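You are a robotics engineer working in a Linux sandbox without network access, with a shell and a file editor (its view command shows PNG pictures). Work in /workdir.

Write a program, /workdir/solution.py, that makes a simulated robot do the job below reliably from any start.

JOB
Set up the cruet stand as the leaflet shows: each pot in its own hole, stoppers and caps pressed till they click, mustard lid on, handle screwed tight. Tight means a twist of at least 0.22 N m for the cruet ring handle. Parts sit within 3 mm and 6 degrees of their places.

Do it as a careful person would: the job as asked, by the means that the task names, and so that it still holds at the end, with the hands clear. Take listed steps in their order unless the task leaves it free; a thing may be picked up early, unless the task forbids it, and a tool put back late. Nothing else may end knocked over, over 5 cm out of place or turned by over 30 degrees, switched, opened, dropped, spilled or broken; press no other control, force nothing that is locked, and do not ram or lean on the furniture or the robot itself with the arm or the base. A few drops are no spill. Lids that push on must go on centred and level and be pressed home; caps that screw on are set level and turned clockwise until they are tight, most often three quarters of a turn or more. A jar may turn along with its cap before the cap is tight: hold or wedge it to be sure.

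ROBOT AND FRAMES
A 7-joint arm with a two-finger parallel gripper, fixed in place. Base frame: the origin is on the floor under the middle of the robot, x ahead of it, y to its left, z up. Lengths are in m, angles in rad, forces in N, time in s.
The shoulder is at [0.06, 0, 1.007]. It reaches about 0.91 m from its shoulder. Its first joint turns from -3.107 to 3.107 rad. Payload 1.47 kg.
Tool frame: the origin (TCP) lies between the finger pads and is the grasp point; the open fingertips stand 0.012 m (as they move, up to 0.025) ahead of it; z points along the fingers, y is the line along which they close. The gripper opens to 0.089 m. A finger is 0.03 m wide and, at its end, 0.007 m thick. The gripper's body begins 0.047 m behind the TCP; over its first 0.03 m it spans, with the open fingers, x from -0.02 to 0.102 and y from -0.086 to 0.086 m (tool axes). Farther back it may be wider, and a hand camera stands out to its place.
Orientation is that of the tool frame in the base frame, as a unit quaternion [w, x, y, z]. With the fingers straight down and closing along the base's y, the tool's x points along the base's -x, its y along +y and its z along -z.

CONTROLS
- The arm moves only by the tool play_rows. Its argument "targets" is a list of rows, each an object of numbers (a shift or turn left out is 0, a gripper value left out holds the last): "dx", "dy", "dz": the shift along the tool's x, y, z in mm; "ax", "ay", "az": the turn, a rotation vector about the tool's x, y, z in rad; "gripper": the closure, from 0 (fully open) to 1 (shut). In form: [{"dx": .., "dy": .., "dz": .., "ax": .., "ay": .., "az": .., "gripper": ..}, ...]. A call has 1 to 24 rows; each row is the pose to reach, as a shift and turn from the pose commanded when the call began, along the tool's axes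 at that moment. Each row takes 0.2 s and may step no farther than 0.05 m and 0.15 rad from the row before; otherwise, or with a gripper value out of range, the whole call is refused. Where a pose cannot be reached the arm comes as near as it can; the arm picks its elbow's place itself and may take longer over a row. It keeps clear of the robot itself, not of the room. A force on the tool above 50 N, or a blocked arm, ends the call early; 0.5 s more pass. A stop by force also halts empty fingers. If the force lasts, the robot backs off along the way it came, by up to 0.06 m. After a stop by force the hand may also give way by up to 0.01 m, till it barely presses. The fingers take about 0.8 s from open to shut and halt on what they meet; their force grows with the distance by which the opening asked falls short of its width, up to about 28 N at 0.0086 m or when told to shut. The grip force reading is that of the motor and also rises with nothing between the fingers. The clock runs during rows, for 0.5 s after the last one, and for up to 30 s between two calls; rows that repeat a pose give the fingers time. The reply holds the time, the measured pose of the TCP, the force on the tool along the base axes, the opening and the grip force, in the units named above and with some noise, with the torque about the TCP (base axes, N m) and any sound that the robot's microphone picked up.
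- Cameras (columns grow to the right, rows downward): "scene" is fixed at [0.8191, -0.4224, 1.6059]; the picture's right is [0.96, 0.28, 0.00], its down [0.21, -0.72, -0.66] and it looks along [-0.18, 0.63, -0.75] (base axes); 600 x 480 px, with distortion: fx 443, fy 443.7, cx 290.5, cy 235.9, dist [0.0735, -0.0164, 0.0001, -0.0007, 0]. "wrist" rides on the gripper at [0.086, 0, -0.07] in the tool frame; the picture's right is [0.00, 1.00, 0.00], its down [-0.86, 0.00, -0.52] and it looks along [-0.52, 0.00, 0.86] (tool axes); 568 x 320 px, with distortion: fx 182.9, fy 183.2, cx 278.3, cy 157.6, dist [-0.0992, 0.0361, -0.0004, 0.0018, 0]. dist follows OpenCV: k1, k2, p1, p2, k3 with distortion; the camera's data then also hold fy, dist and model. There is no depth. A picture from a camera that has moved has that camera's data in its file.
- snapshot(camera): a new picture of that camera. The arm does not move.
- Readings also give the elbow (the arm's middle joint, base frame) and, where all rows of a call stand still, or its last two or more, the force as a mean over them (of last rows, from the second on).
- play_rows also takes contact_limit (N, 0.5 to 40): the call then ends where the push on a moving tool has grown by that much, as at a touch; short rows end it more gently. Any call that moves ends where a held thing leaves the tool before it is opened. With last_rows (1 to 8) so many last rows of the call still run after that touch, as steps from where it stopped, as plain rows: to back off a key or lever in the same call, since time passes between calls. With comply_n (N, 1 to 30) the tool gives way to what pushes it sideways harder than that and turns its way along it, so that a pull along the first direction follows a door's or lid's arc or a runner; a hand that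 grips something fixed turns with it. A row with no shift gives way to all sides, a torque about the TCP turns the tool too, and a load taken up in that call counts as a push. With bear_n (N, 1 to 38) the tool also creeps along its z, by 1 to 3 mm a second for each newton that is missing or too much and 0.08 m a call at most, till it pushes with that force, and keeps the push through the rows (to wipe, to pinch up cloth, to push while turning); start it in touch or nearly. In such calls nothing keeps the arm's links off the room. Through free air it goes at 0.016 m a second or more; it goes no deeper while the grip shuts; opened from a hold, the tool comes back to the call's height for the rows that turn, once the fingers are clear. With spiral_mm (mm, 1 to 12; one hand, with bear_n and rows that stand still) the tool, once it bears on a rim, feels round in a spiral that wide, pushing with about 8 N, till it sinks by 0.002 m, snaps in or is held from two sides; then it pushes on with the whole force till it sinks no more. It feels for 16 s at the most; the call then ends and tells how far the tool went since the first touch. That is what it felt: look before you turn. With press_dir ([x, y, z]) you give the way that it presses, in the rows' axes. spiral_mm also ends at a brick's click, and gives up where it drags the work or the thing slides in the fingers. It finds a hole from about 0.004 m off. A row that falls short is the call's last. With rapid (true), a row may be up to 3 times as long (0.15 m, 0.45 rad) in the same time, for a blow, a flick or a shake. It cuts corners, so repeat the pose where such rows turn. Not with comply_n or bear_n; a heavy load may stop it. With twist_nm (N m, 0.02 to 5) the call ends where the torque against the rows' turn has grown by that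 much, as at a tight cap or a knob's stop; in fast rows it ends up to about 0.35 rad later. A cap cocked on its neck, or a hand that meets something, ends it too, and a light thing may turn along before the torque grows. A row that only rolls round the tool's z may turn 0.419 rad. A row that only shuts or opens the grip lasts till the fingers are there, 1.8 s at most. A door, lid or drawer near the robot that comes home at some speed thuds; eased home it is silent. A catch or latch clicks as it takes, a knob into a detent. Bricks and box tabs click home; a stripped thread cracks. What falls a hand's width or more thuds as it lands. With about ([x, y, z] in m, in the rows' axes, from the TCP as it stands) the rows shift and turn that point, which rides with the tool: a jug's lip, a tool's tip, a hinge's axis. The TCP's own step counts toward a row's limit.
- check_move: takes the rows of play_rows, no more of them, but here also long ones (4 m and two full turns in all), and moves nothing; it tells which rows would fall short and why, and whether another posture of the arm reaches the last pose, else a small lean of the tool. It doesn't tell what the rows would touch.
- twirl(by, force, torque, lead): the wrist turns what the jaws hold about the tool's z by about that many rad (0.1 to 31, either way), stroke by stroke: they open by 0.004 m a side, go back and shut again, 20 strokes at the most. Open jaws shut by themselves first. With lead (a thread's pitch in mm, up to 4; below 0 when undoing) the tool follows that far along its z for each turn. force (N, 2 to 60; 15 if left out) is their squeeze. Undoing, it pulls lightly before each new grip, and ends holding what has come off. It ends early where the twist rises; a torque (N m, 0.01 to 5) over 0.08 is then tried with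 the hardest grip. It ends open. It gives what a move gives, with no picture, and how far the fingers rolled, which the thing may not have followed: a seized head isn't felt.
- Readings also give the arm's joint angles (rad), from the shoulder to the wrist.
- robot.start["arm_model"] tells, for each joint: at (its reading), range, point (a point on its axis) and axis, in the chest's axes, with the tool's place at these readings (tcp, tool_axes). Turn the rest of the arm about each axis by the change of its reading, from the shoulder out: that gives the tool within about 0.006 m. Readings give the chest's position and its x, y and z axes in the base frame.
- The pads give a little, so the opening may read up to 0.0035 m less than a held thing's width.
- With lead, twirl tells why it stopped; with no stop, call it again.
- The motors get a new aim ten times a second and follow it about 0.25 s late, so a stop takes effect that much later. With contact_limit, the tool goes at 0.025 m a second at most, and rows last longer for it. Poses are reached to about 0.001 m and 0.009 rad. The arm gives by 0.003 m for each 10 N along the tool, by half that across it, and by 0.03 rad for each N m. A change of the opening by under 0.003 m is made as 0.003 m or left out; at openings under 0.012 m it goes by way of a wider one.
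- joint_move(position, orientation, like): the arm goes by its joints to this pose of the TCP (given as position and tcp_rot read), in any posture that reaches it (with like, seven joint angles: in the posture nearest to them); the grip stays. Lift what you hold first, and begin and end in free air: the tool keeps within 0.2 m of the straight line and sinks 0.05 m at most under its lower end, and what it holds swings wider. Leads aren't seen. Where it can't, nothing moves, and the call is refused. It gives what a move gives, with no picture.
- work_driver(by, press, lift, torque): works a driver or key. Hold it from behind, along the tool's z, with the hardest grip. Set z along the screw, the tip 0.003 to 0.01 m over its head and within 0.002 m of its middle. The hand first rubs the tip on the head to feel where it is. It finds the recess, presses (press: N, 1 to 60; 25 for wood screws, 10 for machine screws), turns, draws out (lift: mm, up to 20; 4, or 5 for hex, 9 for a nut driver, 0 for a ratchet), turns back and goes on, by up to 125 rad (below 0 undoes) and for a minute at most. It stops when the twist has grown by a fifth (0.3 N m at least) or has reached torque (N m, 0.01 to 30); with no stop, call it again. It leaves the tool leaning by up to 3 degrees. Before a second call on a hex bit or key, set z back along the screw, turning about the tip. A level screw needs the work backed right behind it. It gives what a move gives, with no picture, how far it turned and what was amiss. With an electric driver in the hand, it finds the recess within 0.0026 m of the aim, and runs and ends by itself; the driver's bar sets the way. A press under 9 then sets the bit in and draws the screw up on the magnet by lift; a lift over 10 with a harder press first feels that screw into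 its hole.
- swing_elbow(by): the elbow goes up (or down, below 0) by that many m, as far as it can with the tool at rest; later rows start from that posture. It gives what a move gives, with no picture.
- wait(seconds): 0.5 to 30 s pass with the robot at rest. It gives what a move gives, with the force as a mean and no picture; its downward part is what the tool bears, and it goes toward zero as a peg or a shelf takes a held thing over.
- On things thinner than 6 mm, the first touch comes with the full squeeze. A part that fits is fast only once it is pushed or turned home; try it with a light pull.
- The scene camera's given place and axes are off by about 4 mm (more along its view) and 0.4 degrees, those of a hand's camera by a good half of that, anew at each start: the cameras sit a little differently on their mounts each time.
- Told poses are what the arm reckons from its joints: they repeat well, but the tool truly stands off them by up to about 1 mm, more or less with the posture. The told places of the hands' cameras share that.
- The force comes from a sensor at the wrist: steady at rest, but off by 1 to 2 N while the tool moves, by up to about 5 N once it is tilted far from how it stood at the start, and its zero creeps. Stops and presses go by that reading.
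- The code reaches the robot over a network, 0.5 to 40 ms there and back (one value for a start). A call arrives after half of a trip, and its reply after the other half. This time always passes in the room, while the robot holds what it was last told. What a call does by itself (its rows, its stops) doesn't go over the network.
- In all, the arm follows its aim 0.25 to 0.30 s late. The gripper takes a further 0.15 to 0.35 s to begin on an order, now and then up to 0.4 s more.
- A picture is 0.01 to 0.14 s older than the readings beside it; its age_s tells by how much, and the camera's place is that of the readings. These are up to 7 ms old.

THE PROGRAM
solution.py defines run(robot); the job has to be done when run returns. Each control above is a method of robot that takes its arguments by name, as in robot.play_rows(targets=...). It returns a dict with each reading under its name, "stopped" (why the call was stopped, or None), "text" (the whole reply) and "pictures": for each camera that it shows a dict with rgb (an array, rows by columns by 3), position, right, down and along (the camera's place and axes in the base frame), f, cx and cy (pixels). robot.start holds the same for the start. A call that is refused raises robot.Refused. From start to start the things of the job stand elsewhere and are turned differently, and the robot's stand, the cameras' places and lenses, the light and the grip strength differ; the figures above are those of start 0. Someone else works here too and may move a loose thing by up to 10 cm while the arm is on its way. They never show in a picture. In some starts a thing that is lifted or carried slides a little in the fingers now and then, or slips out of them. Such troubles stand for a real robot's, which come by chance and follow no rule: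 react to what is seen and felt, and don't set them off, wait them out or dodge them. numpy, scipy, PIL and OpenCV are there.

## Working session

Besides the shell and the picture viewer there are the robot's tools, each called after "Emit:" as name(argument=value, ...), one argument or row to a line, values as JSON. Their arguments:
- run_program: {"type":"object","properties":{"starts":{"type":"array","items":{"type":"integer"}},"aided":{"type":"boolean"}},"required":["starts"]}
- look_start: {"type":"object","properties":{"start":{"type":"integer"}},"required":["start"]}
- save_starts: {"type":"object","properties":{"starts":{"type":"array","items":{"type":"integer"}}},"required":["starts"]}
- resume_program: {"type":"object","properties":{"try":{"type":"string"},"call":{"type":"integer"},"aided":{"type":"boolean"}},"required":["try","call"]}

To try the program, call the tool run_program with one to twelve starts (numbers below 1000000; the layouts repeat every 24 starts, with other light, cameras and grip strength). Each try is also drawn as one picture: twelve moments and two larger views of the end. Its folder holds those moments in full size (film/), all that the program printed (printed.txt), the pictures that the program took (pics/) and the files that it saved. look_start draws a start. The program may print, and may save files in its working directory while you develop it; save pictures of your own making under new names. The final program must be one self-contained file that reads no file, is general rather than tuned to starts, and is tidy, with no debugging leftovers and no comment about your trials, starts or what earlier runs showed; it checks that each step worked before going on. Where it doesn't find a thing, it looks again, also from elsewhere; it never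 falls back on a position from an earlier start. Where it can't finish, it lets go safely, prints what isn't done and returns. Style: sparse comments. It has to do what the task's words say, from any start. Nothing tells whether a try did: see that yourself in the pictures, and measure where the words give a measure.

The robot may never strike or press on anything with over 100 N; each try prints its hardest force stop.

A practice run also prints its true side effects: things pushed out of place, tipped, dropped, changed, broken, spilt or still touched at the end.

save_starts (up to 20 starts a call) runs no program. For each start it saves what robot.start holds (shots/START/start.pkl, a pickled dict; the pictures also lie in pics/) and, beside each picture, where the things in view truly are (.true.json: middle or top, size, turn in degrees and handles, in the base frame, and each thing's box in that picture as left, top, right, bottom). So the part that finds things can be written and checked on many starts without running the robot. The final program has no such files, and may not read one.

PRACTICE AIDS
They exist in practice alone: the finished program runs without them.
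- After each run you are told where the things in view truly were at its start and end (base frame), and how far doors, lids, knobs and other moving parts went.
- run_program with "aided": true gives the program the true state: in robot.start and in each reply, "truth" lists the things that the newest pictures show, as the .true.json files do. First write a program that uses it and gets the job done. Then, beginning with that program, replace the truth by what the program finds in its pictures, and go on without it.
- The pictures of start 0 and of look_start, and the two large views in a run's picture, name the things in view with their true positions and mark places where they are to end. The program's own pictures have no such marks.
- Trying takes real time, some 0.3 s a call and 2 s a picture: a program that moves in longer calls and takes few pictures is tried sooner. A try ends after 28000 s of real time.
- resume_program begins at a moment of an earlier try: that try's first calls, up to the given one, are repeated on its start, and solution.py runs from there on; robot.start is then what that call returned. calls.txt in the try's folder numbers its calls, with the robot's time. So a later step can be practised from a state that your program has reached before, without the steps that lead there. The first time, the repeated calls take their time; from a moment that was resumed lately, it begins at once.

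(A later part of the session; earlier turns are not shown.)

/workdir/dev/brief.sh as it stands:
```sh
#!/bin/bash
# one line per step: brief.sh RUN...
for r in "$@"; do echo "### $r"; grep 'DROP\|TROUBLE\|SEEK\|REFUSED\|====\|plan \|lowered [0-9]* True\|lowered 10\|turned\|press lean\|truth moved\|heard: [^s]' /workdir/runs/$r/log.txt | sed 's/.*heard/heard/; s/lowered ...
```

Emit:
run_program(
  starts=[360,361,362,363,364,365,366,367,368,369,370,371],
  aided=true,
)

```text
start 360: the program ran to its end; ended at 1577 s after 1044 calls; force stops 0; side effects: cr cap1 on the floor; picture: runs/030_start360/film.png
truly, at the start (base frame, m): cruet stand foot middle [0.589, 0.216, 0.789], turned -31.0 degrees; cruet spacer sleeve middle [0.885, -0.083, 0.758], turned -79.0 degrees; cruet gallery plate middle [0.787, 0.031, 0.771], turned -45.0 degrees; stoneware oil cruet middle [0.4, 0.622, 0.763], turned 131.0 degrees; stoneware vinegar cruet middle [0.522, 0.507, 0.763], turned -44.0 degrees; china salt pot middle [0.177, 0.482, 0.756], turned -135.0 degrees; china pepper pot middle [0.447, 0.328, 0.78], turned -41.0 degrees; stoneware mustard pot middle [0.697, -0.11, 0.775], turned 112.0 degrees; mustard pot lid middle [0.507, 0.04, 0.754], turned 36.0 degrees; cruet stopper middle [0.419, 0.27, 0.754], turned 140.0 degrees; cruet stopper middle [0.495, 0.383, 0.762], turned 40.0 degrees; shaker cap middle [0.37, 0.227, 0.754], turned -52.0 degrees; shaker cap middle [0.181, 0.384, 0.757], turned -44.0 degrees; cruet ring handle middle [0.629, -0.051, 0.756], turned -28.0 degrees; cruet pot board middle [0.326, 0.385, 0.751], turned -46.0 degrees
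truly, at the end (base frame, m): cruet stand foot middle [0.589, 0.216, 0.789], turned -31.0 degrees; cruet gallery plate middle [0.588, 0.215, 0.805], turned -31.0 degrees; stoneware vinegar cruet middle [0.522, 0.507, 0.763], turned -44.0 degrees; china salt pot middle [0.514, 0.218, 0.794], turned 150.0 degrees; china pepper pot middle [0.626, 0.151, 0.794], turned 4.0 degrees; stoneware mustard pot middle [0.57, 0.183, 0.789], turned 3.0 degrees; mustard pot lid middle [0.571, 0.183, 0.823], turned -53.0 degrees; cruet stopper middle [0.419, 0.27, 0.754], turned 140.0 degrees; shaker cap middle [0.626, 0.151, 0.827], turned 127.0 degrees; cruet ring handle middle [0.629, -0.051, 0.756], turned -28.0 degrees; cruet gallery board middle [0.746, -0.011, 0.75], turned -45.0 degrees; cruet stand leaflet middle [0.922, 0.209, 0.873], turned -41.0 degrees; cruet pot board middle [0.326, 0.385, 0.751], turned -46.0 degrees
stopped too many troubles ['the cap on the salt', 'the vinegar on the gallery', 'the oil on the gallery', 'the stopper on the vinegar', 'the stopper on the oil', 'the handle on the gallery']

start 361: the program ran to its end; ended at 1020 s after 699 calls; force stops 0; side effects: none; picture: runs/030_start361/film.png
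truly, at the start (base frame, m): cruet stand foot middle [0.472, 0.248, 0.789], turned -43.0 degrees; cruet spacer sleeve middle [0.745, -0.052, 0.762], turned -159.0 degrees; cruet gallery plate middle [0.681, 0.066, 0.771], turned -45.0 degrees; stoneware oil cruet middle [0.291, 0.448, 0.805], turned -33.0 degrees; stoneware vinegar cruet middle [0.446, 0.486, 0.797], turned 142.0 degrees; china salt pot middle [0.298, 0.351, 0.78], turned 80.0 degrees; china pepper pot middle [0.111, 0.352, 0.78], turned -178.0 degrees; stoneware mustard pot middle [0.591, -0.089, 0.775], turned -161.0 degrees; mustard pot lid middle [0.509, -0.054, 0.759], turned 133.0 degrees; cruet stopper middle [0.188, 0.407, 0.762], turned 153.0 degrees; cruet stopper middle [0.223, 0.299, 0.762], turned -176.0 degrees; shaker cap middle [0.396, 0.406, 0.757], turned -166.0 degrees; shaker cap middle [0.143, 0.473, 0.757], turned 174.0 degrees; cruet ring handle middle [0.355, 0.133, 0.749], turned 153.0 degrees; cruet pot board middle [0.223, 0.43, 0.751], turned -52.0 degrees
truly, at the end (base frame, m): cruet stand foot middle [0.472, 0.248, 0.789], turned -43.0 degrees; cruet gallery plate middle [0.471, 0.247, 0.805], turned -43.0 degrees; stoneware oil cruet middle [0.449, 0.31, 0.819], turned -165.0 degrees; stoneware vinegar cruet middle [0.536, 0.231, 0.819], turned -121.0 degrees; china salt pot middle [0.399, 0.266, 0.794], turned -170.0 degrees; china pepper pot middle [0.497, 0.177, 0.794], turned 84.0 degrees; stoneware mustard pot middle [0.446, 0.22, 0.789], turned 37.0 degrees; mustard pot lid middle [0.445, 0.22, 0.823], turned 149.0 degrees; cruet stopper middle [0.536, 0.231, 0.879], turned 111.0 degrees; cruet stopper middle [0.449, 0.31, 0.879], turned -8.0 degrees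; shaker cap middle [0.399, 0.266, 0.827], turned 104.0 degrees; shaker cap middle [0.497, 0.177, 0.827], turned -121.0 degrees; cruet ring handle middle [0.472, 0.248, 0.883], turned 158.0 degrees; cruet pot board middle [0.223, 0.43, 0.751], turned -52.0 degrees
done

start 362: the program ran to its end; ended at 1183 s after 796 calls; force stops 0; side effects: none; picture: runs/030_start362/film.png
truly, at the start (base frame, m): cruet stand foot middle [0.476, 0.311, 0.789], turned 67.0 degrees; cruet spacer sleeve middle [0.633, -0.088, 0.762], turned -179.0 degrees; cruet gallery plate middle [0.683, 0.131, 0.771], turned -46.0 degrees; stoneware oil cruet middle [0.167, 0.732, 0.763], turned -139.0 degrees; stoneware vinegar cruet middle [0.354, 0.472, 0.805], turned 124.0 degrees; china salt pot middle [0.181, 0.491, 0.78], turned 57.0 degrees; china pepper pot middle [0.461, 0.537, 0.756], turned -44.0 degrees; stoneware mustard pot middle [0.736, 0.002, 0.775], turned -35.0 degrees; mustard pot lid middle [0.381, 0.167, 0.754], turned -81.0 degrees; cruet stopper middle [0.096, 0.507, 0.762], turned -121.0 degrees; cruet stopper middle [0.121, 0.583, 0.754], turned 33.0 degrees; shaker cap middle [0.208, 0.426, 0.757], turned 48.0 degrees; shaker cap middle [0.249, 0.355, 0.757], turned 15.0 degrees; cruet ring handle middle [0.467, 0.057, 0.754], turned 118.0 degrees; cruet pot board middle [0.237, 0.498, 0.751], turned -45.0 degrees
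truly, at the end (base frame, m): cruet stand foot middle [0.469, 0.31, 0.789], turned 66.0 degrees; cruet gallery plate middle [0.471, 0.309, 0.805], turned 66.0 degrees; stoneware oil cruet middle [0.419, 0.269, 0.819], turned 111.0 degrees; stoneware vinegar cruet middle [0.466, 0.375, 0.819], turned 173.0 degrees; china salt pot middle [0.475, 0.235, 0.794], turned 67.0 degrees; china pepper pot middle [0.529, 0.355, 0.794], turned -39.0 degrees; stoneware mustard pot middle [0.503, 0.294, 0.789], turned 11.0 degrees; mustard pot lid middle [0.503, 0.294, 0.823], turned 14.0 degrees; cruet stopper middle [0.419, 0.269, 0.879], turned 142.0 degrees; cruet stopper middle [0.466, 0.375, 0.879], turned 55.0 degrees; shaker cap middle [0.529, 0.355, 0.827], turned -65.0 degrees; shaker cap middle [0.475, 0.235, 0.827], turned -74.0 degrees; cruet ring handle middle [0.469, 0.31, 0.883], turned -137.0 degrees; cruet gallery board middle [0.641, 0.091, 0.75], turned -46.0 degrees; cruet stand leaflet middle [0.828, 0.317, 0.873], turned -47.0 degrees
done

start 363: the program ran to its end; ended at 1186 s after 821 calls; force stops 0; side effects: none; picture: runs/030_start363/film.png
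truly, at the start (base frame, m): cruet stand foot middle [0.403, 0.318, 0.789], turned -55.0 degrees; cruet spacer sleeve middle [0.604, -0.057, 0.762], turned -163.0 degrees; cruet gallery plate middle [0.675, 0.075, 0.768], turned -34.0 degrees; stoneware oil cruet middle [0.27, 0.458, 0.805], turned -59.0 degrees; stoneware vinegar cruet middle [0.372, 0.617, 0.763], turned 134.0 degrees; china salt pot middle [0.033, 0.532, 0.78], turned -97.0 degrees; china pepper pot middle [0.095, 0.607, 0.78], turned 170.0 degrees; stoneware mustard pot middle [0.551, 0.036, 0.775], turned -47.0 degrees; mustard pot lid middle [0.493, 0.168, 0.762], turned -134.0 degrees; cruet stopper middle [0.252, 0.379, 0.754], turned 102.0 degrees; cruet stopper middle [0.316, 0.49, 0.762], turned 148.0 degrees; shaker cap middle [0.18, 0.365, 0.757], turned -71.0 degrees; shaker cap middle [-0.012, 0.467, 0.755], turned -85.0 degrees; cruet ring handle middle [0.329, 0.164, 0.749], turned -130.0 degrees; cruet pot board middle [0.166, 0.498, 0.751], turned -45.0 degrees
truly, at the end (base frame, m): cruet stand foot middle [0.403, 0.318, 0.789], turned -55.0 degrees; cruet gallery plate middle [0.401, 0.317, 0.805], turned -54.0 degrees; stoneware oil cruet middle [0.392, 0.382, 0.819], turned 19.0 degrees; stoneware vinegar cruet middle [0.461, 0.289, 0.819], turned -48.0 degrees; china salt pot middle [0.335, 0.351, 0.794], turned -178.0 degrees; china pepper pot middle [0.412, 0.244, 0.794], turned -130.0 degrees; stoneware mustard pot middle [0.372, 0.295, 0.789], turned 141.0 degrees; mustard pot lid middle [0.371, 0.295, 0.823], turned -145.0 degrees; cruet stopper middle [0.392, 0.382, 0.879], turned 136.0 degrees; cruet stopper middle [0.461, 0.289, 0.879], turned -80.0 degrees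; shaker cap middle [0.412, 0.244, 0.827], turned -16.0 degrees; shaker cap middle [0.335, 0.351, 0.827], turned -88.0 degrees; cruet ring handle middle [0.375, 0.2, 0.749], turned -111.0 degrees; cruet pot board middle [0.166, 0.498, 0.751], turned -45.0 degrees; cruet gallery board middle [0.578, 0.088, 0.75], turned -47.0 degrees; cruet stand leaflet middle [0.743, 0.291, 0.873], turned -46.0 degrees
stopped the handle cannot be gripped where it is ['the handle on the gallery']

start 364: the program ran to its end; ended at 1030 s after 710 calls; force stops 0; side effects: none; picture: runs/030_start364/film.png
truly, at the start (base frame, m): cruet stand foot middle [0.483, 0.331, 0.789], turned -49.0 degrees; cruet spacer sleeve middle [0.628, -0.073, 0.762], turned -153.0 degrees; cruet gallery plate middle [0.73, 0.084, 0.768], turned -46.0 degrees; stoneware oil cruet middle [0.24, 0.65, 0.805], turned 95.0 degrees; stoneware vinegar cruet middle [0.421, 0.591, 0.797], turned -147.0 degrees; china salt pot middle [0.204, 0.391, 0.78], turned -43.0 degrees; china pepper pot middle [0.24, 0.449, 0.78], turned -176.0 degrees; stoneware mustard pot middle [0.597, 0.042, 0.775], turned -51.0 degrees; mustard pot lid middle [0.655, 0.208, 0.762], turned -151.0 degrees; cruet stopper middle [0.063, 0.496, 0.762], turned 69.0 degrees; cruet stopper middle [0.183, 0.515, 0.762], turned 131.0 degrees; shaker cap middle [0.337, 0.423, 0.757], turned 42.0 degrees; shaker cap middle [0.307, 0.366, 0.755], turned -103.0 degrees; cruet ring handle middle [0.427, 0.162, 0.752], turned 69.0 degrees; cruet pot board middle [0.237, 0.498, 0.751], turned -45.0 degrees
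truly, at the end (base frame, m): cruet stand foot middle [0.481, 0.344, 0.789], turned -52.0 degrees; cruet gallery plate middle [0.48, 0.343, 0.805], turned -52.0 degrees; stoneware oil cruet middle [0.469, 0.409, 0.819], turned -49.0 degrees; stoneware vinegar cruet middle [0.542, 0.317, 0.819], turned 131.0 degrees; china salt pot middle [0.413, 0.374, 0.794], turned -116.0 degrees; china pepper pot middle [0.494, 0.271, 0.794], turned 89.0 degrees; stoneware mustard pot middle [0.451, 0.32, 0.789], turned 34.0 degrees; mustard pot lid middle [0.452, 0.32, 0.823], turned -53.0 degrees; cruet stopper middle [0.469, 0.409, 0.879], turned -10.0 degrees; cruet stopper middle [0.542, 0.317, 0.879], turned 108.0 degrees; shaker cap middle [0.413, 0.374, 0.827], turned -39.0 degrees; shaker cap middle [0.494, 0.271, 0.827], turned -79.0 degrees; cruet ring handle middle [0.481, 0.344, 0.883], turned 79.0 degrees; cruet pot board middle [0.237, 0.498, 0.751], turned -45.0 degrees
done

start 365: the program ran to its end; ended at 949 s after 675 calls; force stops 0; side effects: none; picture: runs/030_start365/film.png
truly, at the start (base frame, m): cruet stand foot middle [0.505, 0.337, 0.789], turned -45.0 degrees; cruet spacer sleeve middle [0.661, -0.086, 0.762], turned -83.0 degrees; cruet gallery plate middle [0.7, 0.107, 0.771], turned -38.0 degrees; stoneware oil cruet middle [0.28, 0.586, 0.805], turned 141.0 degrees; stoneware vinegar cruet middle [0.387, 0.546, 0.805], turned -134.0 degrees; china salt pot middle [0.145, 0.664, 0.757], turned -141.0 degrees; china pepper pot middle [0.316, 0.461, 0.78], turned 66.0 degrees; stoneware mustard pot middle [0.615, -0.054, 0.775], turned -127.0 degrees; mustard pot lid middle [0.49, 0.051, 0.762], turned -150.0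 degrees; cruet stopper middle [0.237, 0.355, 0.762], turned 180.0 degrees; cruet stopper middle [0.24, 0.44, 0.762], turned -63.0 degrees; shaker cap middle [0.122, 0.413, 0.754], turned -134.0 degrees; shaker cap middle [0.047, 0.518, 0.754], turned -32.0 degrees; cruet ring handle middle [0.384, 0.217, 0.749], turned 139.0 degrees; cruet pot board middle [0.24, 0.51, 0.751], turned -49.0 degrees
truly, at the end (base frame, m): cruet stand foot middle [0.504, 0.337, 0.789], turned -45.0 degrees; cruet gallery plate middle [0.503, 0.335, 0.805], turned -47.0 degrees; stoneware oil cruet middle [0.486, 0.398, 0.819], turned -99.0 degrees; stoneware vinegar cruet middle [0.566, 0.314, 0.819], turned 100.0 degrees; china salt pot middle [0.434, 0.36, 0.794], turned 165.0 degrees; china pepper pot middle [0.524, 0.263, 0.794], turned 155.0 degrees; stoneware mustard pot middle [0.476, 0.309, 0.789], turned -53.0 degrees; mustard pot lid middle [0.476, 0.309, 0.823], turned 176.0 degrees; cruet stopper middle [0.486, 0.398, 0.879], turned 60.0 degrees; cruet stopper middle [0.566, 0.314, 0.879], turned -123.0 degrees; shaker cap middle [0.524, 0.263, 0.827], turned 30.0 degrees; shaker cap middle [0.434, 0.36, 0.827], turned 117.0 degrees; cruet ring handle middle [0.504, 0.337, 0.883], turned 163.0 degrees; cruet gallery board middle [0.664, 0.061, 0.75], turned -38.0 degrees
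done

start 366: the program ran to its end; ended at 1143 s after 800 calls; force stops 0; side effects: none; picture: runs/030_start366/film.png
truly, at the start (base frame, m): cruet stand foot middle [0.58, 0.226, 0.789], turned -45.0 degrees; cruet spacer sleeve middle [0.689, -0.066, 0.762], turned 60.0 degrees; cruet gallery plate middle [0.777, 0.031, 0.771], turned -42.0 degrees; stoneware oil cruet middle [0.435, 0.394, 0.805], turned -54.0 degrees; stoneware vinegar cruet middle [0.539, 0.447, 0.797], turned 101.0 degrees; china salt pot middle [0.168, 0.408, 0.78], turned -133.0 degrees; china pepper pot middle [0.231, 0.363, 0.78], turned 144.0 degrees; stoneware mustard pot middle [0.696, -0.188, 0.771], turned -109.0 degrees; mustard pot lid middle [0.609, 0.062, 0.759], turned -51.0 degrees; cruet stopper middle [0.352, 0.221, 0.754], turned 87.0 degrees; cruet stopper middle [0.267, 0.395, 0.762], turned -72.0 degrees; shaker cap middle [0.449, 0.314, 0.753], turned 96.0 degrees; shaker cap middle [0.364, 0.318, 0.757], turned -38.0 degrees; cruet ring handle middle [0.559, 0.009, 0.754], turned 20.0 degrees; cruet pot board middle [0.32, 0.394, 0.751], turned -43.0 degrees
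truly, at the end (base frame, m): cruet stand foot middle [0.58, 0.226, 0.789], turned -45.0 degrees; cruet gallery plate middle [0.579, 0.225, 0.805], turned -45.0 degrees; stoneware oil cruet middle [0.561, 0.289, 0.819], turned 57.0 degrees; stoneware vinegar cruet middle [0.643, 0.207, 0.819], turned 162.0 degrees; china salt pot middle [0.508, 0.247, 0.794], turned -177.0 degrees; china pepper pot middle [0.602, 0.155, 0.794], turned -117.0 degrees; stoneware mustard pot middle [0.553, 0.199, 0.789], turned 25.0 degrees; mustard pot lid middle [0.552, 0.199, 0.823], turned -79.0 degrees; cruet stopper middle [0.561, 0.289, 0.879], turned 134.0 degrees; cruet stopper middle [0.643, 0.207, 0.879], turned 14.0 degrees; shaker cap middle [0.508, 0.247, 0.827], turned 126.0 degrees; shaker cap middle [0.602, 0.155, 0.827], turned -104.0 degrees; cruet ring handle middle [0.58, 0.226, 0.883], turned 130.0 degrees; cruet pot board middle [0.32, 0.394, 0.751], turned -43.0 degrees
done

start 367: the program ran to its end; ended at 1022 s after 739 calls; force stops 0; side effects: none; picture: runs/030_start367/film.png
truly, at the start (base frame, m): cruet stand foot middle [0.552, 0.488, 0.789], turned 47.0 degrees; cruet spacer sleeve middle [0.689, -0.066, 0.754], turned -121.0 degrees; cruet gallery plate middle [0.717, 0.172, 0.771], turned -45.0 degrees; stoneware oil cruet middle [0.287, 0.607, 0.805], turned 147.0 degrees; stoneware vinegar cruet middle [0.376, 0.721, 0.797], turned 112.0 degrees; china salt pot middle [0.176, 0.437, 0.78], turned -73.0 degrees; china pepper pot middle [0.367, 0.472, 0.78], turned -95.0 degrees; stoneware mustard pot middle [0.804, 0.045, 0.771], turned -38.0 degrees; mustard pot lid middle [0.477, 0.166, 0.754], turned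 -11.0 degrees; cruet stopper middle [0.17, 0.509, 0.762], turned -104.0 degrees; cruet stopper middle [0.308, 0.385, 0.754], turned 37.0 degrees; shaker cap middle [0.087, 0.548, 0.757], turned 149.0 degrees; shaker cap middle [0.245, 0.453, 0.757], turned 121.0 degrees; cruet ring handle middle [0.41, 0.259, 0.749], turned 147.0 degrees; cruet pot board middle [0.26, 0.537, 0.751], turned -46.0 degrees
truly, at the end (base frame, m): cruet stand foot middle [0.541, 0.474, 0.789], turned 46.0 degrees; cruet gallery plate middle [0.543, 0.473, 0.805], turned 46.0 degrees; stoneware oil cruet middle [0.481, 0.453, 0.819], turned 15.0 degrees; stoneware vinegar cruet middle [0.561, 0.536, 0.819], turned 84.0 degrees; china salt pot middle [0.521, 0.401, 0.794], turned 90.0 degrees; china pepper pot middle [0.614, 0.496, 0.794], turned -49.0 degrees; stoneware mustard pot middle [0.57, 0.447, 0.789], turned -54.0 degrees; mustard pot lid middle [0.57, 0.447, 0.823], turned -71.0 degrees; cruet stopper middle [0.561, 0.536, 0.879], turned 122.0 degrees; cruet stopper middle [0.481, 0.453, 0.879], turned 156.0 degrees; shaker cap middle [0.521, 0.401, 0.827], turned 12.0 degrees; shaker cap middle [0.614, 0.496, 0.827], turned 76.0 degrees; cruet ring handle middle [0.541, 0.474, 0.883], turned -175.0 degrees; cruet pot board middle [0.26, 0.537, 0.751], turned -46.0 degrees
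done

start 368: the program ran to its end; ended at 1203 s after 847 calls; force stops 0; side effects: none; picture: runs/030_start368/film.png
truly, at the start (base frame, m): cruet stand foot middle [0.472, 0.364, 0.789], turned -50.0 degrees; cruet spacer sleeve middle [0.644, -0.012, 0.762], turned -72.0 degrees; cruet gallery plate middle [0.616, 0.15, 0.771], turned -142.0 degrees; stoneware oil cruet middle [0.337, 0.612, 0.805], turned -41.0 degrees; stoneware vinegar cruet middle [0.106, 0.753, 0.763], turned 44.0 degrees; china salt pot middle [-0.012, 0.576, 0.756], turned 46.0 degrees; china pepper pot middle [0.031, 0.638, 0.756], turned 51.0 degrees; stoneware mustard pot middle [0.589, -0.083, 0.771], turned 119.0 degrees; mustard pot lid middle [0.416, 0.184, 0.754], turned 60.0 degrees; cruet stopper middle [0.175, 0.382, 0.754], turned -57.0 degrees; cruet stopper middle [0.331, 0.401, 0.754], turned 154.0 degrees; shaker cap middle [0.125, 0.485, 0.757], turned 13.0 degrees; shaker cap middle [0.25, 0.379, 0.755], turned 137.0 degrees; cruet ring handle middle [0.331, 0.232, 0.749], turned -46.0 degrees; cruet pot board middle [0.21, 0.549, 0.751], turned -41.0 degrees
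truly, at the end (base frame, m): cruet stand foot middle [0.472, 0.364, 0.789], turned -50.0 degrees; cruet gallery plate middle [0.471, 0.363, 0.805], turned -52.0 degrees; stoneware oil cruet middle [0.46, 0.429, 0.819], turned -47.0 degrees; stoneware vinegar cruet middle [0.531, 0.337, 0.819], turned 124.0 degrees; china salt pot middle [0.403, 0.393, 0.794], turned -135.0 degrees; china pepper pot middle [0.484, 0.29, 0.794], turned -176.0 degrees; stoneware mustard pot middle [0.442, 0.339, 0.789], turned 143.0 degrees; mustard pot lid middle [0.442, 0.34, 0.823], turned -126.0 degrees; cruet stopper middle [0.531, 0.337, 0.879], turned -28.0 degrees; cruet stopper middle [0.46, 0.429, 0.879], turned -45.0 degrees; shaker cap middle [0.484, 0.29, 0.827], turned 34.0 degrees; shaker cap middle [0.403, 0.393, 0.827], turned -90.0 degrees; cruet ring handle middle [0.472, 0.364, 0.883], turned 120.0 degrees; cruet pot board middle [0.21, 0.549, 0.751], turned -41.0 degrees
done

start 369: the program ran to its end; ended at 1136 s after 685 calls; force stops 0; side effects: cr mustard broken; picture: runs/030_start369/film.png
truly, at the start (base frame, m): cruet stand foot middle [0.536, 0.376, 0.789], turned -41.0 degrees; cruet spacer sleeve middle [0.69, 0.031, 0.762], turned 0.0 degrees; cruet gallery plate middle [0.723, 0.173, 0.771], turned -44.0 degrees; stoneware oil cruet middle [0.364, 0.636, 0.805], turned 62.0 degrees; stoneware vinegar cruet middle [0.162, 0.737, 0.763], turned -136.0 degrees; china salt pot middle [0.212, 0.4, 0.78], turned 131.0 degrees; china pepper pot middle [0.294, 0.479, 0.78], turned -168.0 degrees; stoneware mustard pot middle [0.812, 0.049, 0.771], turned -172.0 degrees; mustard pot lid middle [0.409, 0.207, 0.754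], turned -110.0 degrees; cruet stopper middle [0.48, 0.538, 0.754], turned 159.0 degrees; cruet stopper middle [0.105, 0.553, 0.762], turned -171.0 degrees; shaker cap middle [0.195, 0.464, 0.757], turned -39.0 degrees; shaker cap middle [0.145, 0.491, 0.757], turned -105.0 degrees; cruet ring handle middle [0.486, 0.125, 0.754], turned 42.0 degrees; cruet pot board middle [0.272, 0.534, 0.751], turned -45.0 degrees
truly, at the end (base frame, m): cruet stand foot middle [0.536, 0.376, 0.789], turned -41.0 degrees; cruet spacer sleeve middle [0.536, 0.376, 0.776], turned -169.0 degrees; cruet gallery plate middle [0.535, 0.375, 0.805], turned -41.0 degrees; stoneware oil cruet middle [0.364, 0.636, 0.805], turned 62.0 degrees; stoneware vinegar cruet middle [0.162, 0.737, 0.763], turned -136.0 degrees; china salt pot middle [0.212, 0.4, 0.78], turned 131.0 degrees; china pepper pot middle [0.294, 0.479, 0.78], turned -168.0 degrees; mustard pot lid middle [0.409, 0.207, 0.754], turned -110.0 degrees; cruet stopper middle [0.48, 0.538, 0.754], turned 159.0 degrees; cruet stopper middle [0.105, 0.553, 0.762], turned -171.0 degrees; shaker cap middle [0.195, 0.464, 0.757], turned -39.0 degrees; shaker cap middle [0.145, 0.491, 0.757], turned -105.0 degrees; cruet ring handle middle [0.486, 0.125, 0.754], turned 42.0 degrees
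stopped too many troubles ['the mustard on the gallery', 'the pepper on the gallery', 'the salt on the gallery', 'the lid on the mustard', 'the cap on the pepper', 'the cap on the salt', 'the vinegar on the gallery', 'the oil on the gallery', 'the stopper on the vinegar', 'the stopper on the oil', 'the handle on the gallery']

start 370: the program ran to its end; ended at 1061 s after 753 calls; force stops 0; side effects: none; picture: runs/030_start370/film.png
truly, at the start (base frame, m): cruet stand foot middle [0.628, 0.33, 0.789], turned -44.0 degrees; cruet spacer sleeve middle [0.885, 0.01, 0.762], turned -180.0 degrees; cruet gallery plate middle [0.823, 0.137, 0.771], turned -45.0 degrees; stoneware oil cruet middle [0.339, 0.6, 0.805], turned 100.0 degrees; stoneware vinegar cruet middle [0.571, 0.544, 0.797], turned 37.0 degrees; china salt pot middle [0.304, 0.482, 0.78], turned 29.0 degrees; china pepper pot middle [0.423, 0.441, 0.78], turned -158.0 degrees; stoneware mustard pot middle [0.757, 0.042, 0.775], turned -45.0 degrees; mustard pot lid middle [0.537, 0.187, 0.754], turned -120.0 degrees; cruet stopper middle [0.243, 0.53, 0.762], turned -101.0 degrees; cruet stopper middle [0.294, 0.403, 0.762], turned -50.0 degrees; shaker cap middle [0.202, 0.468, 0.757], turned 130.0 degrees; shaker cap middle [0.345, 0.33, 0.757], turned 111.0 degrees; cruet ring handle middle [0.607, 0.066, 0.753], turned 32.0 degrees; cruet gallery board middle [0.781, 0.095, 0.75], turned -45.0 degrees
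truly, at the end (base frame, m): cruet stand foot middle [0.629, 0.33, 0.789], turned -44.0 degrees; cruet gallery plate middle [0.628, 0.329, 0.805], turned -42.0 degrees; stoneware oil cruet middle [0.606, 0.391, 0.819], turned 43.0 degrees; stoneware vinegar cruet middle [0.691, 0.313, 0.819], turned 76.0 degrees; china salt pot middle [0.556, 0.348, 0.794], turned -162.0 degrees; china pepper pot middle [0.653, 0.259, 0.794], turned 40.0 degrees; stoneware mustard pot middle [0.602, 0.301, 0.789], turned -164.0 degrees; mustard pot lid middle [0.601, 0.301, 0.823], turned -87.0 degrees; cruet stopper middle [0.691, 0.313, 0.879], turned -72.0 degrees; cruet stopper middle [0.606, 0.391, 0.879], turned 53.0 degrees; shaker cap middle [0.653, 0.259, 0.827], turned 73.0 degrees; shaker cap middle [0.556, 0.348, 0.827], turned -39.0 degrees; cruet ring handle middle [0.629, 0.33, 0.883], turned 161.0 degrees; cruet pot board middle [0.37, 0.485, 0.751], turned -42.0 degrees
done

start 371: the program ran to its end; ended at 1623 s after 989 calls; force stops 0; side effects: none; picture: runs/030_start371/film.png
truly, at the start (base frame, m): cruet stand foot middle [0.488, 0.385, 0.789], turned -47.0 degrees; cruet spacer sleeve middle [0.618, 0.139, 0.762], turned 117.0 degrees; cruet gallery plate middle [0.695, 0.196, 0.771], turned -50.0 degrees; stoneware oil cruet middle [0.333, 0.568, 0.805], turned -48.0 degrees; stoneware vinegar cruet middle [0.344, 0.702, 0.797], turned 123.0 degrees; china salt pot middle [0.142, 0.66, 0.78], turned 134.0 degrees; china pepper pot middle [0.422, 0.58, 0.78], turned -41.0 degrees; stoneware mustard pot middle [0.592, 0.053, 0.775], turned -139.0 degrees; mustard pot lid middle [0.472, 0.116, 0.754], turned -9.0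 degrees; cruet stopper middle [0.248, 0.408, 0.762], turned -32.0 degrees; cruet stopper middle [0.227, 0.523, 0.762], turned -58.0 degrees; shaker cap middle [0.296, 0.445, 0.757], turned -128.0 degrees; shaker cap middle [0.107, 0.49, 0.755], turned -45.0 degrees; cruet ring handle middle [0.386, 0.244, 0.749], turned 38.0 degrees; cruet pot board middle [0.237, 0.569, 0.751], turned -45.0 degrees
truly, at the end (base frame, m): cruet stand foot middle [0.488, 0.385, 0.789], turned -47.0 degrees; cruet gallery plate middle [0.487, 0.384, 0.805], turned -47.0 degrees; stoneware oil cruet middle [0.333, 0.568, 0.805], turned -48.0 degrees; stoneware vinegar cruet middle [0.344, 0.702, 0.797], turned 123.0 degrees; china salt pot middle [0.417, 0.41, 0.794], turned 29.0 degrees; china pepper pot middle [0.506, 0.312, 0.794], turned -6.0 degrees; stoneware mustard pot middle [0.46, 0.36, 0.789], turned 159.0 degrees; mustard pot lid middle [0.46, 0.36, 0.823], turned -2.0 degrees; cruet stopper middle [0.248, 0.408, 0.762], turned -32.0 degrees; cruet stopper middle [0.227, 0.523, 0.762], turned -58.0 degrees; shaker cap middle [0.484, 0.341, 0.813], turned -71.0 degrees; shaker cap middle [0.107, 0.49, 0.755], turned -45.0 degrees; cruet ring handle middle [0.386, 0.244, 0.749], turned 38.0 degrees; cruet pot board middle [0.237, 0.569, 0.751], turned -45.0 degrees; cruet gallery board middle [0.65, 0.158, 0.75], turned -50.0 degrees; cruet stand leaflet middle [0.822, 0.388, 0.873], turned -42.0 degrees
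stopped too many troubles ['the cap on the pepper', 'the cap on the salt', 'the vinegar on the gallery', 'the oil on the gallery', 'the stopper on the vinegar', 'the stopper on the oil', 'the handle on the gallery']
```

```bash
cd /workdir/dev; cat /tmp/mine.txt /tmp/train10.txt; W=1100 ./brief.sh 030_start36{0,1,2,3,4,5,6,7,8,9} 030_start37{0,1}
```

```text
11756 pictures 47681 blobs
    foot recall 0.988 prec 0.992 | taken for bg 0.003 sleeve 0.002 gallery 0.002 | false bg 0.003 gallery 0.002
 gallery recall 0.993 prec 0.992 | taken for bg 0.002 foot 0.001 stopper 0.001 | false bg 0.003 foot 0.002
  sleeve recall 0.907 prec 0.872 | taken for foot 0.024 salt 0.016 board 0.015 | false foot 0.061 bg 0.027
 mustard recall 0.986 prec 0.982 | taken for lid 0.005 gallery 0.004 foot 0.002 | false lid 0.006 gallery 0.005
     lid recall 0.986 prec 0.981 | taken for mustard 0.010 bg 0.002 gallery 0.001 | false mustard 0.008 bg 0.005
    salt recall 0.972 prec 0.935 | taken for bg 0.011 cap 0.004 gallery 0.003 | false bg 0.039 foot 0.007
  pepper recall 0.973 prec 0.954 | taken for foot 0.006 bg 0.006 cap 0.005 | false foot 0.011 bg 0.010
     cap recall 0.977 prec 0.968 | taken for bg 0.004 board 0.004 pepper 0.003 | false bg 0.008 board 0.007
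     oil recall 0.993 prec 0.991 | taken for bg 0.003 board 0.001 gallery 0.001 | false bg 0.005 leaflet 0.001
 vinegar recall 0.991 prec 0.986 | taken for bg 0.004 gallery 0.001 pepper 0.001 | false bg 0.009 board 0.001
 stopper recall 0.989 prec 0.973 | taken for gallery 0.006 bg 0.002 oil 0.000 | false gallery 0.012 bg 0.006
  handle recall 0.952 prec 0.935 | taken for bg 0.020 cap 0.008 board 0.007 | false bg 0.036 board 0.007
11756 pictures 47681 hard
400432 params
1000 loss 0.3990 edge 0.3078 202s
2000 loss 0.4176 edge 0.3133 392s
3000 loss 0.4339 edge 0.3187 575s
4000 loss 0.4236 edge 0.3161 798s
5000 loss 0.4192 edge 0.3149 979s
6000 loss 0.4188 edge 0.3145 1156s
7000 loss 0.4229 edge 0.3159 1317s
8000 loss 0.4206 edge 0.3149 1485s
9000 loss 0.4319 edge 0.3166 1641s
10000 loss 0.4204 edge 0.3159 1804s
11000 loss 0.4227 edge 0.3155 1967s
12000 loss 0.3999 edge 0.3098 2136s
13000 loss 0.3876 edge 0.3059 2335s
14000 loss 0.3813 edge 0.3043 2540s
15000 loss 0.3649 edge 0.2992 2749s
16000 loss 0.3618 edge 0.2968 2954s
17000 loss 0.3410 edge 0.2899 3146s
18000 loss 0.3383 edge 0.2879 3342s
19000 loss 0.3179 edge 0.2819 3542s
20000 loss 0.3136 edge 0.2785 3733s
21000 loss 0.3019 edge 0.2751 3921s
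22000 loss 0.2965 edge 0.2751 4113s
23000 loss 0.2809 edge 0.2661 4294s
24000 loss 0.2774 edge 0.2657 4474s
### 030_start360
 sleeve: gallery: | L100 [ 0.818 0.082 28.959] mustard: pepper: salt: | p 4.3 best 4.3  lid: | press cap: cap: |DROP cap [0.465 0.272 0.863] |heard: thud |TROUBLE the cap slipped out  |SEEK cap | p inf best 14.5 staged | p inf best 12.9 staged |TROUBLE the cap is not where it was  | p inf best 12.8 staged |TROUBLE the cap is not where it was  | p inf best 12.8 staged |TROUBLE the cap is not where it was  | p inf best 12.9 staged |TROUBLE the cap is not where it was  cap: | p inf best 12.8 staged |TROUBLE the cap is not where it was  | p inf best 12.8 staged |TROUBLE the cap is not where it was  | p inf best 12.9 staged | p inf best 12.6 staged |SEEK cap | p inf best 13.4 staged | REFUSED joint_move it found no way there; nothing moved | p inf best 12.6 staged | REFUSED joint_move it found no way there; nothing moved | p inf best 12.7 staged | REFUSED joint_move it found no way there; nothing moved |SEEK cap | p inf best 12.9 staged | REFUSED joint_move it found no way there; nothing moved | p inf best 12.6 staged | REFUSED joint_move it found no way there; nothing moved |TROUBLE the 

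### 030_start361
 sleeve: gallery: mustard: |DROP mustard [ 0.591 -0.09 0.825] |TROUBLE the mustard slipped out  |SEEK mustard pepper: salt: lid: cap: cap: vinegar: |DROP vinegar [0.534 0.238 0.921] |TROUBLE the vinegar slipped out  |SEEK vinegar oil: stopper: |DROP stopper [0.187 0.407 0.811] |TROUBLE the stopper slipped out  |SEEK stopper | p 5.0 best 5.0  | L100 [ 2.033 2.382 11.563] | press stopper: handle: | p 7.6 best 7.6  | turned 4.05

### 030_start362
 sleeve: gallery: mustard: | L100 [-0.204 0.493 24.354] pepper: | p inf best 6.0 staged | p 4.4 best 4.4  |DROP pepper [0.459 0.49 0.813] |TROUBLE the pepper slipped out  |SEEK pepper | p inf best 5.3 staged | p 4.2 best 4.2  | L100 [-0.206 0.611 30.109] salt: |DROP salt [0.339 0.379 0.851] |TROUBLE the salt slipped out  |SEEK salt | p inf best 5.4 staged lid: | L100 [2.401 0.101 3.959] cap: cap: vinegar: oil: |DROP oil [0.297 0.528 0.81 ] |TROUBLE the oil slipped out  |SEEK oil stopper: stopper: handle: | p 4.7 best 4.7  | L100 [-0.088 1.913 4.444] | turned 4.00

### 030_start363
 sleeve: gallery: mustard: pepper: |DROP pepper [0.096 0.608 0.878] |TROUBLE the pepper slipped out  |SEEK pepper | REFUSED joint_move it found no way there; nothing moved | p 4.8 best 4.8  salt: lid: cap: cap: vinegar: oil: |DROP oil [0.27 0.459 0.856] |TROUBLE the oil slipped out  |SEEK oil stopper: | press stopper: handle: | p 5.6 best 5.6  |DROP handle [0.34 0.196 0.916] |heard: thud |TROUBLE the handle slipped out  |SEEK handle |SEEK handle | p inf best 20.0 staged |TROUBLE the handle cannot be gripped where it is  | p inf best 20.0 staged |TROUBLE the handle cannot be gripped where it is  | p inf best 20.0 staged |TROUBLE the handle cannot be gripped where it is  | p inf best 20.0 staged |TROUBLE the handle cannot be gripped where it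 is  handle: | p inf best 20.0 staged |TROUBLE the handle cannot be gripped where it is  | p inf best 20.0 staged |TROUBLE the handle cannot be gripped where it is  | p inf best 20.0 staged |TROUBLE the handle cannot be gripped where it is  | p inf best 20.0 staged |TROUBLE the handle cannot be gripped where it is  | p inf best 20.0 staged |TROUBLE 

### 030_start364
 sleeve: |DROP sleeve [0.593 0.156 0.87 ] |heard: thud |TROUBLE the sleeve slipped out  |SEEK sleeve | L100 [-0.292 -0.157 -0.506] gallery: | L100 [-0.324 -0.556 28.124] mustard: |DROP mustard [0.505 0.25 0.877] |TROUBLE the mustard slipped out  |SEEK mustard pepper: salt: |SEEK salt lid: cap: cap: vinegar: oil: |DROP oil [0.241 0.65 0.854] |TROUBLE the oil slipped out  |SEEK oil stopper: stopper: handle: | p 4.4 best 4.4  | L100 [ 0.834 0.428 18.101] | turned 3.96 |SEEK gallery

### 030_start365
 sleeve: gallery: |DROP gallery [0.57 0.288 0.9 ] |TROUBLE the gallery slipped out  |SEEK gallery mustard: pepper: salt: | p 5.1 best 5.1  |DROP salt [0.145 0.665 0.806] |TROUBLE the salt slipped out  |SEEK salt | p 5.3 best 5.3  | L100 [ 0.872 -0.003 32.557] lid: cap: cap: |SEEK cap vinegar: oil: stopper: stopper: handle: | p 7.5 best 6.6 staged |DROP handle [0.41 0.195 0.801] |TROUBLE the handle slipped out  |SEEK handle | p 5.5 best 5.5  | turned 3.95

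### 030_start366
 sleeve: gallery: |DROP gallery [0.717 0.131 0.861] |heard: thud |TROUBLE the gallery slipped out  |SEEK gallery | L100 [ 0.236 -0.142 26.187] mustard: pepper: salt: lid: cap: cap: vinegar: oil: |DROP oil [0.48 0.365 0.877] |TROUBLE the oil slipped out  |SEEK oil stopper: |heard: thud stopped: the held thing left the tool; the commanded pose  |TROUBLE the stopper slipped out  |SEEK stopper | p 9.8 best 9.8  | press stopper: |DROP stopper [0.521 0.288 0.92 ] |heard: thud |TROUBLE the stopper slipped out  |SEEK stopper | p inf best 15.5 staged | p 9.9 best 7.8 staged handle: | p 4.4 best 4.4  | L100 [-0.821 -1.129 4.815] | turned 3.91

### 030_start367
 sleeve: |DROP sleeve [0.637 0.332 0.865] |heard: thud |TROUBLE the sleeve slipped out  |SEEK sleeve | p inf best 7.3 staged | p 4.1 best 4.1  gallery: | L100 [-1.086 0.377 -0.176] mustard: pepper: salt: lid: |DROP lid [0.553 0.287 0.841] |heard: thud |TROUBLE the lid slipped out  |SEEK lid cap: cap: vinegar: oil: stopper: | p 4.5 best 4.5  stopper: handle: | p 6.5 best 6.5  |DROP handle [0.411 0.26 0.828] |TROUBLE the handle slipped out  |SEEK handle | p 6.3 best 6.3  | turned 3.86

### 030_start368
 sleeve: | L100 [ 0.605 0.19 -0.964] gallery: mustard: pepper: | p 4.6 best 4.6  |DROP pepper [0.245 0.489 0.832] |TROUBLE the pepper slipped out  |SEEK pepper salt: | p 4.5 best 4.5  |DROP salt [0.085 0.54 0.804] |TROUBLE the salt slipped out  |SEEK salt | p 4.1 best 4.1  lid: cap: cap: |DROP cap [0.283 0.393 0.829] |TROUBLE the cap slipped out  |SEEK cap | p 8.7 best 8.2 staged | REFUSED joint_move it found no way there; nothing moved |TROUBLE the cap slipped out  |SEEK cap vinegar: | p 5.4 best 5.4  oil: stopper: stopper: | p inf best 15.5 staged | p 9.6 best 7.9 staged |TROUBLE the stopper slipped out  |SEEK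 stopper | p 5.8 best 5.8  | press handle: | p 8.5 best 7.2 staged | p 6.2 best 6.2  | turned 3.95

### 030_start369
 sleeve: gallery: |TROUBLE the gallery slipped out  |SEEK gallery | L100 [-0.03 -0.067 27.83 ] mustard: |DROP mustard [0.789 0.123 0.845] |TROUBLE the mustard slipped out  |heard: crash |SEEK mustard |TROUBLE the mustard is nowhere to be seen  |SEEK mustard |TROUBLE the mustard is nowhere to be seen  |SEEK mustard |TROUBLE the mustard is nowhere to be seen  |SEEK mustard |TROUBLE the mustard is nowhere to be seen  mustard: |SEEK mustard |TROUBLE the mustard is nowhere to be seen  |SEEK mustard |TROUBLE the mustard is nowhere to be seen  |SEEK mustard |TROUBLE the mustard is nowhere to be seen  |SEEK mustard |TROUBLE the mustard is nowhere to be seen  |SEEK mustard |TROUBLE the mustard is nowhere to be seen  mustard: |SEEK mustard |TROUBLE the mustard is nowhere to be seen  |SEEK mustard |TROUBLE the mustard is nowhere to be seen  |SEEK mustard |TROUBLE the mustard is nowhere to be seen 

### 030_start370
 sleeve: gallery: |DROP gallery [0.658 0.318 0.915] |TROUBLE the gallery slipped out  |SEEK gallery |SEEK gallery mustard: pepper: salt: lid: cap: cap: vinegar: |DROP vinegar [0.571 0.545 0.847] |TROUBLE the vinegar slipped out  |SEEK vinegar oil: stopper: | p 4.3 best 4.3  stopper: |DROP stopper [0.579 0.406 0.919] |heard: thud |TROUBLE the stopper slipped out  |SEEK stopper handle: | p 6.2 best 6.2  | L100 [ 0.818 -0.185 10.148] | L100 [ 0.678 1.595 21.406] | turned 3.84

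### 030_start371
 sleeve: gallery: | L100 [-0.046 -0.026 0.203] mustard: pepper: salt: |DROP salt [0.142 0.662 0.882] |heard: thud |TROUBLE the salt slipped out  |SEEK salt | REFUSED joint_move it found no way there; nothing moved | p 5.6 best 5.6  lid: cap: |DROP cap [0.497 0.322 0.901] |TROUBLE the cap slipped out  |SEEK cap |TROUBLE the cap is nowhere to be seen  |SEEK cap |SEEK cap |TROUBLE the cap is nowhere to be seen  |SEEK cap |SEEK cap |TROUBLE the cap is nowhere to be seen  |SEEK cap |TROUBLE the cap is nowhere to be seen  cap: |SEEK cap |SEEK cap |TROUBLE the cap is nowhere to be seen  |SEEK cap |TROUBLE the cap is nowhere to be seen  |SEEK cap |TROUBLE the cap is nowhere to be seen  |SEEK cap |SEEK cap |TROUBLE the cap is nowhere to be seen  |SEEK cap |SEEK cap |TROUBLE the cap is nowhere to be seen  cap: |SEEK cap
```

```bash
cd /workdir/dev; export OPENBLAS_NUM_THREADS=1; cp ../nets/n10.pkl ../nets/current.pkl
grep -n "DROP" -A14 ../runs/030_start371/log.txt | grep "picture\|DROP\|SEEK" | tail -8; grep -n "DROP" -A200 ../runs/030_start360/log.txt | grep -v "joint_move\|play_rows" | cut -c1-170 | head -90; cat t7.py t10.py
```

```text
329:DROP salt [0.142 0.662 0.882]
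336-SEEK salt
340-    . 197 picture #48
502:DROP cap [0.497 0.322 0.901]
509-SEEK cap
512-    . 315 picture #72
514-    . 317 picture #73
516-    . 319 picture #74
532:DROP cap [0.465 0.272 0.863]
534-    . 327 466.2 wait {'seconds': 0.5} [0.4621, 0.2678, 0.8811] [0.2, -0.1, 0.1] 0.046
536-TROUBLE the cap slipped out 
539-SEEK cap
542-    . 333 picture #75
544-    . 335 picture #76
546-    . 337 picture #77
547-  find cap [(array([0.628, 0.152, 0.828]), np.float64(0.78)), (array([0.46 , 0.28 , 0.748]), np.float64(0.75))]
549-    . 339 picture #78
553-    . 343 picture #79
554-  examine cap 0.74 lead 0.14 [0.91 0.51] ERR [-0.4 -1.5  0.6] tilt 180/180
557-    . 346 picture #80
558-  examine cap 0.77 lead 0.15 [0.9  0.59] ERR [-1.4 -1.8 -0.6] tilt 180/180
559-  off seat [-55.364  60.522 -78.676] tilt 180 False False
560-  plan cap direct inf best 14.5 staged
561-  grasp lean -130 tilt 50 hold [-1.021 -0.    17.837] opening 43 away [ 0. -0.  1.] j7 2.8
567-    . 352 picture #81
568-  confirm 0.82 0.84 shift 1.3
569-  confirmed ERR [-1.4 -2.  -0.7] tilt 180/180
576-  hold [-2.303  0.    17.651] lean -130.2
578-  in hand firm 0.32 [-0.4  0.1 -0.2] -0.2 slid 0.33 [-4.1  0.1  3.2] -0.1 prior ERR [-0.4 -3.2 -0.2] tilt 180/180
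579-    . 360 picture #82
580-  set down lean -130 tilt 40 hold [-2.303  0.    17.651] opening 55 away [-0. -0.  1.] j7 -0.7
590-    . 370 picture #83
592-    . 372 picture #84
595-    . 375 picture #85
596-  examine cap 0.91 lead 0.22 [0.87 0.91] ERR [ -75.  -121.   -77.9] tilt 180/0
597-  off seat [  36.011 -187.737  -77.939] tilt 180 False False
598-  plan cap direct inf best 12.9 staged
599-  grasp lean -120 tilt 60 hold [-0.371 -0.    16.765] opening 54 away [-0. -0.  1.] j7 0.2
606-    . 382 picture #86
607-  confirm 0.67 0.85 shift 5.2
608-TROUBLE the cap is not where it was 
613-    . 387 picture #87
615-    . 389 picture #88
616-  examine cap 0.90 lead 0.24 [0.87 0.88] ERR [ -74.4 -121.1  -77.2] tilt 180/0
617-  off seat [  36.627 -187.775  -77.192] tilt 180 False False
618-  plan cap direct inf best 12.8 staged
619-  grasp lean -120 tilt 60 hold [-0.371 -0.    16.765] opening 54 away [0. 0. 1.] j7 0.0
625-    . 395 picture #89
626-  confirm 0.68 0.87 shift 4.9
627-TROUBLE the cap is not where it was 
631-    . 399 picture #90
633-    . 401 picture #91
634-  examine cap 0.90 lead 0.24 [0.85 0.91] ERR [ -74.7 -120.5  -77.1] tilt 180/0
635-  off seat [  36.283 -187.255  -77.113] tilt 180 False False
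636-  plan cap direct inf best 12.8 staged
637-  grasp lean -120 tilt 60 hold [-0.371 -0.    16.765] opening 54 away [-0.  0.  1.] j7 -0.1
642-    . 406 picture #92
643-  confirm 0.64 0.81 shift 5.2
644-TROUBLE the cap is not where it was 
649-    . 411 picture #93
651-    . 413 picture #94
652-  examine cap 0.91 lead 0.21 [0.86 0.9 ] ERR [ -75.1 -121.   -77.9] tilt 180/0
653-  off seat [  35.966 -187.671  -77.91 ] tilt 180 False False
654-  plan cap direct inf best 12.9 staged
655-  grasp lean -120 tilt 60 hold [-0.371 -0.    16.765] opening 54 away [-0.  0.  1.] j7 0.0
661-    . 419 picture #95
662-  confirm 0.68 0.84 shift 4.7
663-TROUBLE the cap is not where it was 
668-    . 424 picture #96
670-    . 426 picture #97
673-    . 429 picture #98
674-  stand gallery 0.93 0.93 shift 0.7 ERR [ 0.4 -0.1  0. ] tilt 0/0 yaw 0.1
675-  inspect sleeve [[0.0, 0.0], [0.0, 0.0], [0.0, 0.0]]
676-  inspect gallery [[0.75, 0.92], [0.83, 0.93], [0.8, 0.88]]
677-  inspect mustard [[0.03, 0.98], [0.18, 0.87], [0.13, 0.7]]
678-  inspect pepper [[0.1, 0.99], [0.13, 0.94], [0.03, 0.58]]
679-  inspect salt [[0.63, 0.92], [0.73, 0.87], [0.6, 0.86]]
680-  inspect lid [[0.78, 0.89], [0.78, 0.9], [0.78, 0.87]]
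681-  inspect cap [[0.72, 0.83], [0.48, 0.5], [0.73, 0.82]]
682-========= the cap on the salt
685-    . 432 picture #99
687-    . 434 picture #100
688-  examine cap 0.88 lead 0.22 [0.88 0.84] ERR [ -75.3 -122.1  -77. ] tilt 180/0
689-  off seat [  35.766 -189.409  -77.088] tilt 180 False False
690-  plan cap direct inf best 12.8 staged
691-  grasp lean -120 tilt 60 hold [-0.371 -0.    16.765] opening 54 away [0. 0. 1.] j7 0.0
697-    . 440 picture #101
698-  confirm 0.72 0.88 shift 4.1
699-TROUBLE the cap is not where it was 
703-    . 444 picture #102
705-    . 446 picture #103
706-  examine cap 0.89 lead 0.24 [0.85 0.9 ] ERR [ -74.8 -120.8  -77.1] tilt 180/0
707-  off seat [  36.225 -188.206  -77.118] tilt 180 False False
708-  plan cap direct inf best 12.8 staged
709-  grasp lean -120 tilt 60 hold [-0.371 -0.    16.765] opening 54 away [-0.  0.  1.] j7 -0.1
714-    . 451 picture #104
715-  confirm 0.66 0.83 shift 4.7
716-TROUBLE the cap is not where it was 
# offline: why placing fails
from p8_job import *
import sys
class R: pass
def load(run,i):
    S=pickle.load(open(f'../runs/{run}/shots.pkl','rb')); s=S[i]; n=int(run.split('start')[-1]); rb=R(); rb.start=pickle.load(open(f'../shots/{n%24}/start.pkl','rb'))
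    things=[Thing(*t) for t in s['things']]; A=Arm(rb,things); A.q,A.T,A.width=s['q'],s['T'],s['width']
    if s['held']: A.held=Thing(s['held'],s['T']@s['hold']); A.hold=s['hold']; things.append(A.held)
    return A,s
if __name__=='__main__':
  for run,i in [('022_start62',15),('022_start62',43),('022_start55',52),('022_start55',56),('022_start66',15),('022_start66',100),('022_start61',16),('022_start61',20),('022_start61',42)]:
    A,s=load(run,i); P=Planner(A); st=next(x for x in leaflet_steps() if x.kind==A.held.kind); host=next(t for t in A.things if t.kind==st.host)
    seats=host.T@frame(p=np.multiply(st.seat,MM))@TURNS
    print(run,i,A.held.kind,'width',A.width,'hold',A.hold[:3,3]*1e3,'way',P.placing(seats,st.entry+.04) is not None)
    T=seats@inv(A.hold); S=Stance(A,A.held,Grips(A.hold[None],np.zeros(1),A.width+MM),seats,st.entry+.04)
    print('  possible',S.unchecked.sum(),'tilt',angle_between(T[0,:3,2],-UP)/DEG)
    for w in (A.width+MM,A.width+.01,A.width+.021):
        b=moved(T,hand_balls(min(w,OPEN))); print('  ',np.round(np.minimum(clearance(b,S.fixed),clearance(b,S.loose))*1e3,1).max(), 'own',own_gap(A.held.kind,A.hold[None],hand_balls(min(w,OPEN))).min()*1e3)
# identify on recorded views: t10.py RUN KIND seat(0/1) idx...
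from t7 import *
import devlog
net=Segmenter(); run,kind=sys.argv[1:3]; S=pickle.load(open(f'../runs/{run}/shots.pkl','rb')); idx=list(map(int,sys.argv[4:])); A,s=load(run,idx[-1])
V=[View(S[i],net(S[i]['rgb'][:ROWS]),S[i]['T'],S[i]['width'],S[i]['mount']) for i in idx]; th=min((t for t in A.things if t.kind==kind),key=lambda t:norm(t.middle-V[-1].T[:3,3]))
st=next(x for x in leaflet_steps() if x.kind==kind); host=next(t for t in A.things if t.kind==st.host); seat=apply(host.T,np.multiply(st.seat,MM))
f,a,l=identify(kind,th.T,V,[t for t in A.things if t is not th],seat if sys.argv[3]=='1' else None); print(run,kind,'%.2f lead %.2f'%(a,l),(f.T[:3,3]-seat)*1e3,'tilt %.0f'%(angle_between(f.axis,UP)/DEG),[(t['centre'],t['tilt']) for t in s['truth'] if NAMES.get(t['name'])==kind])
```

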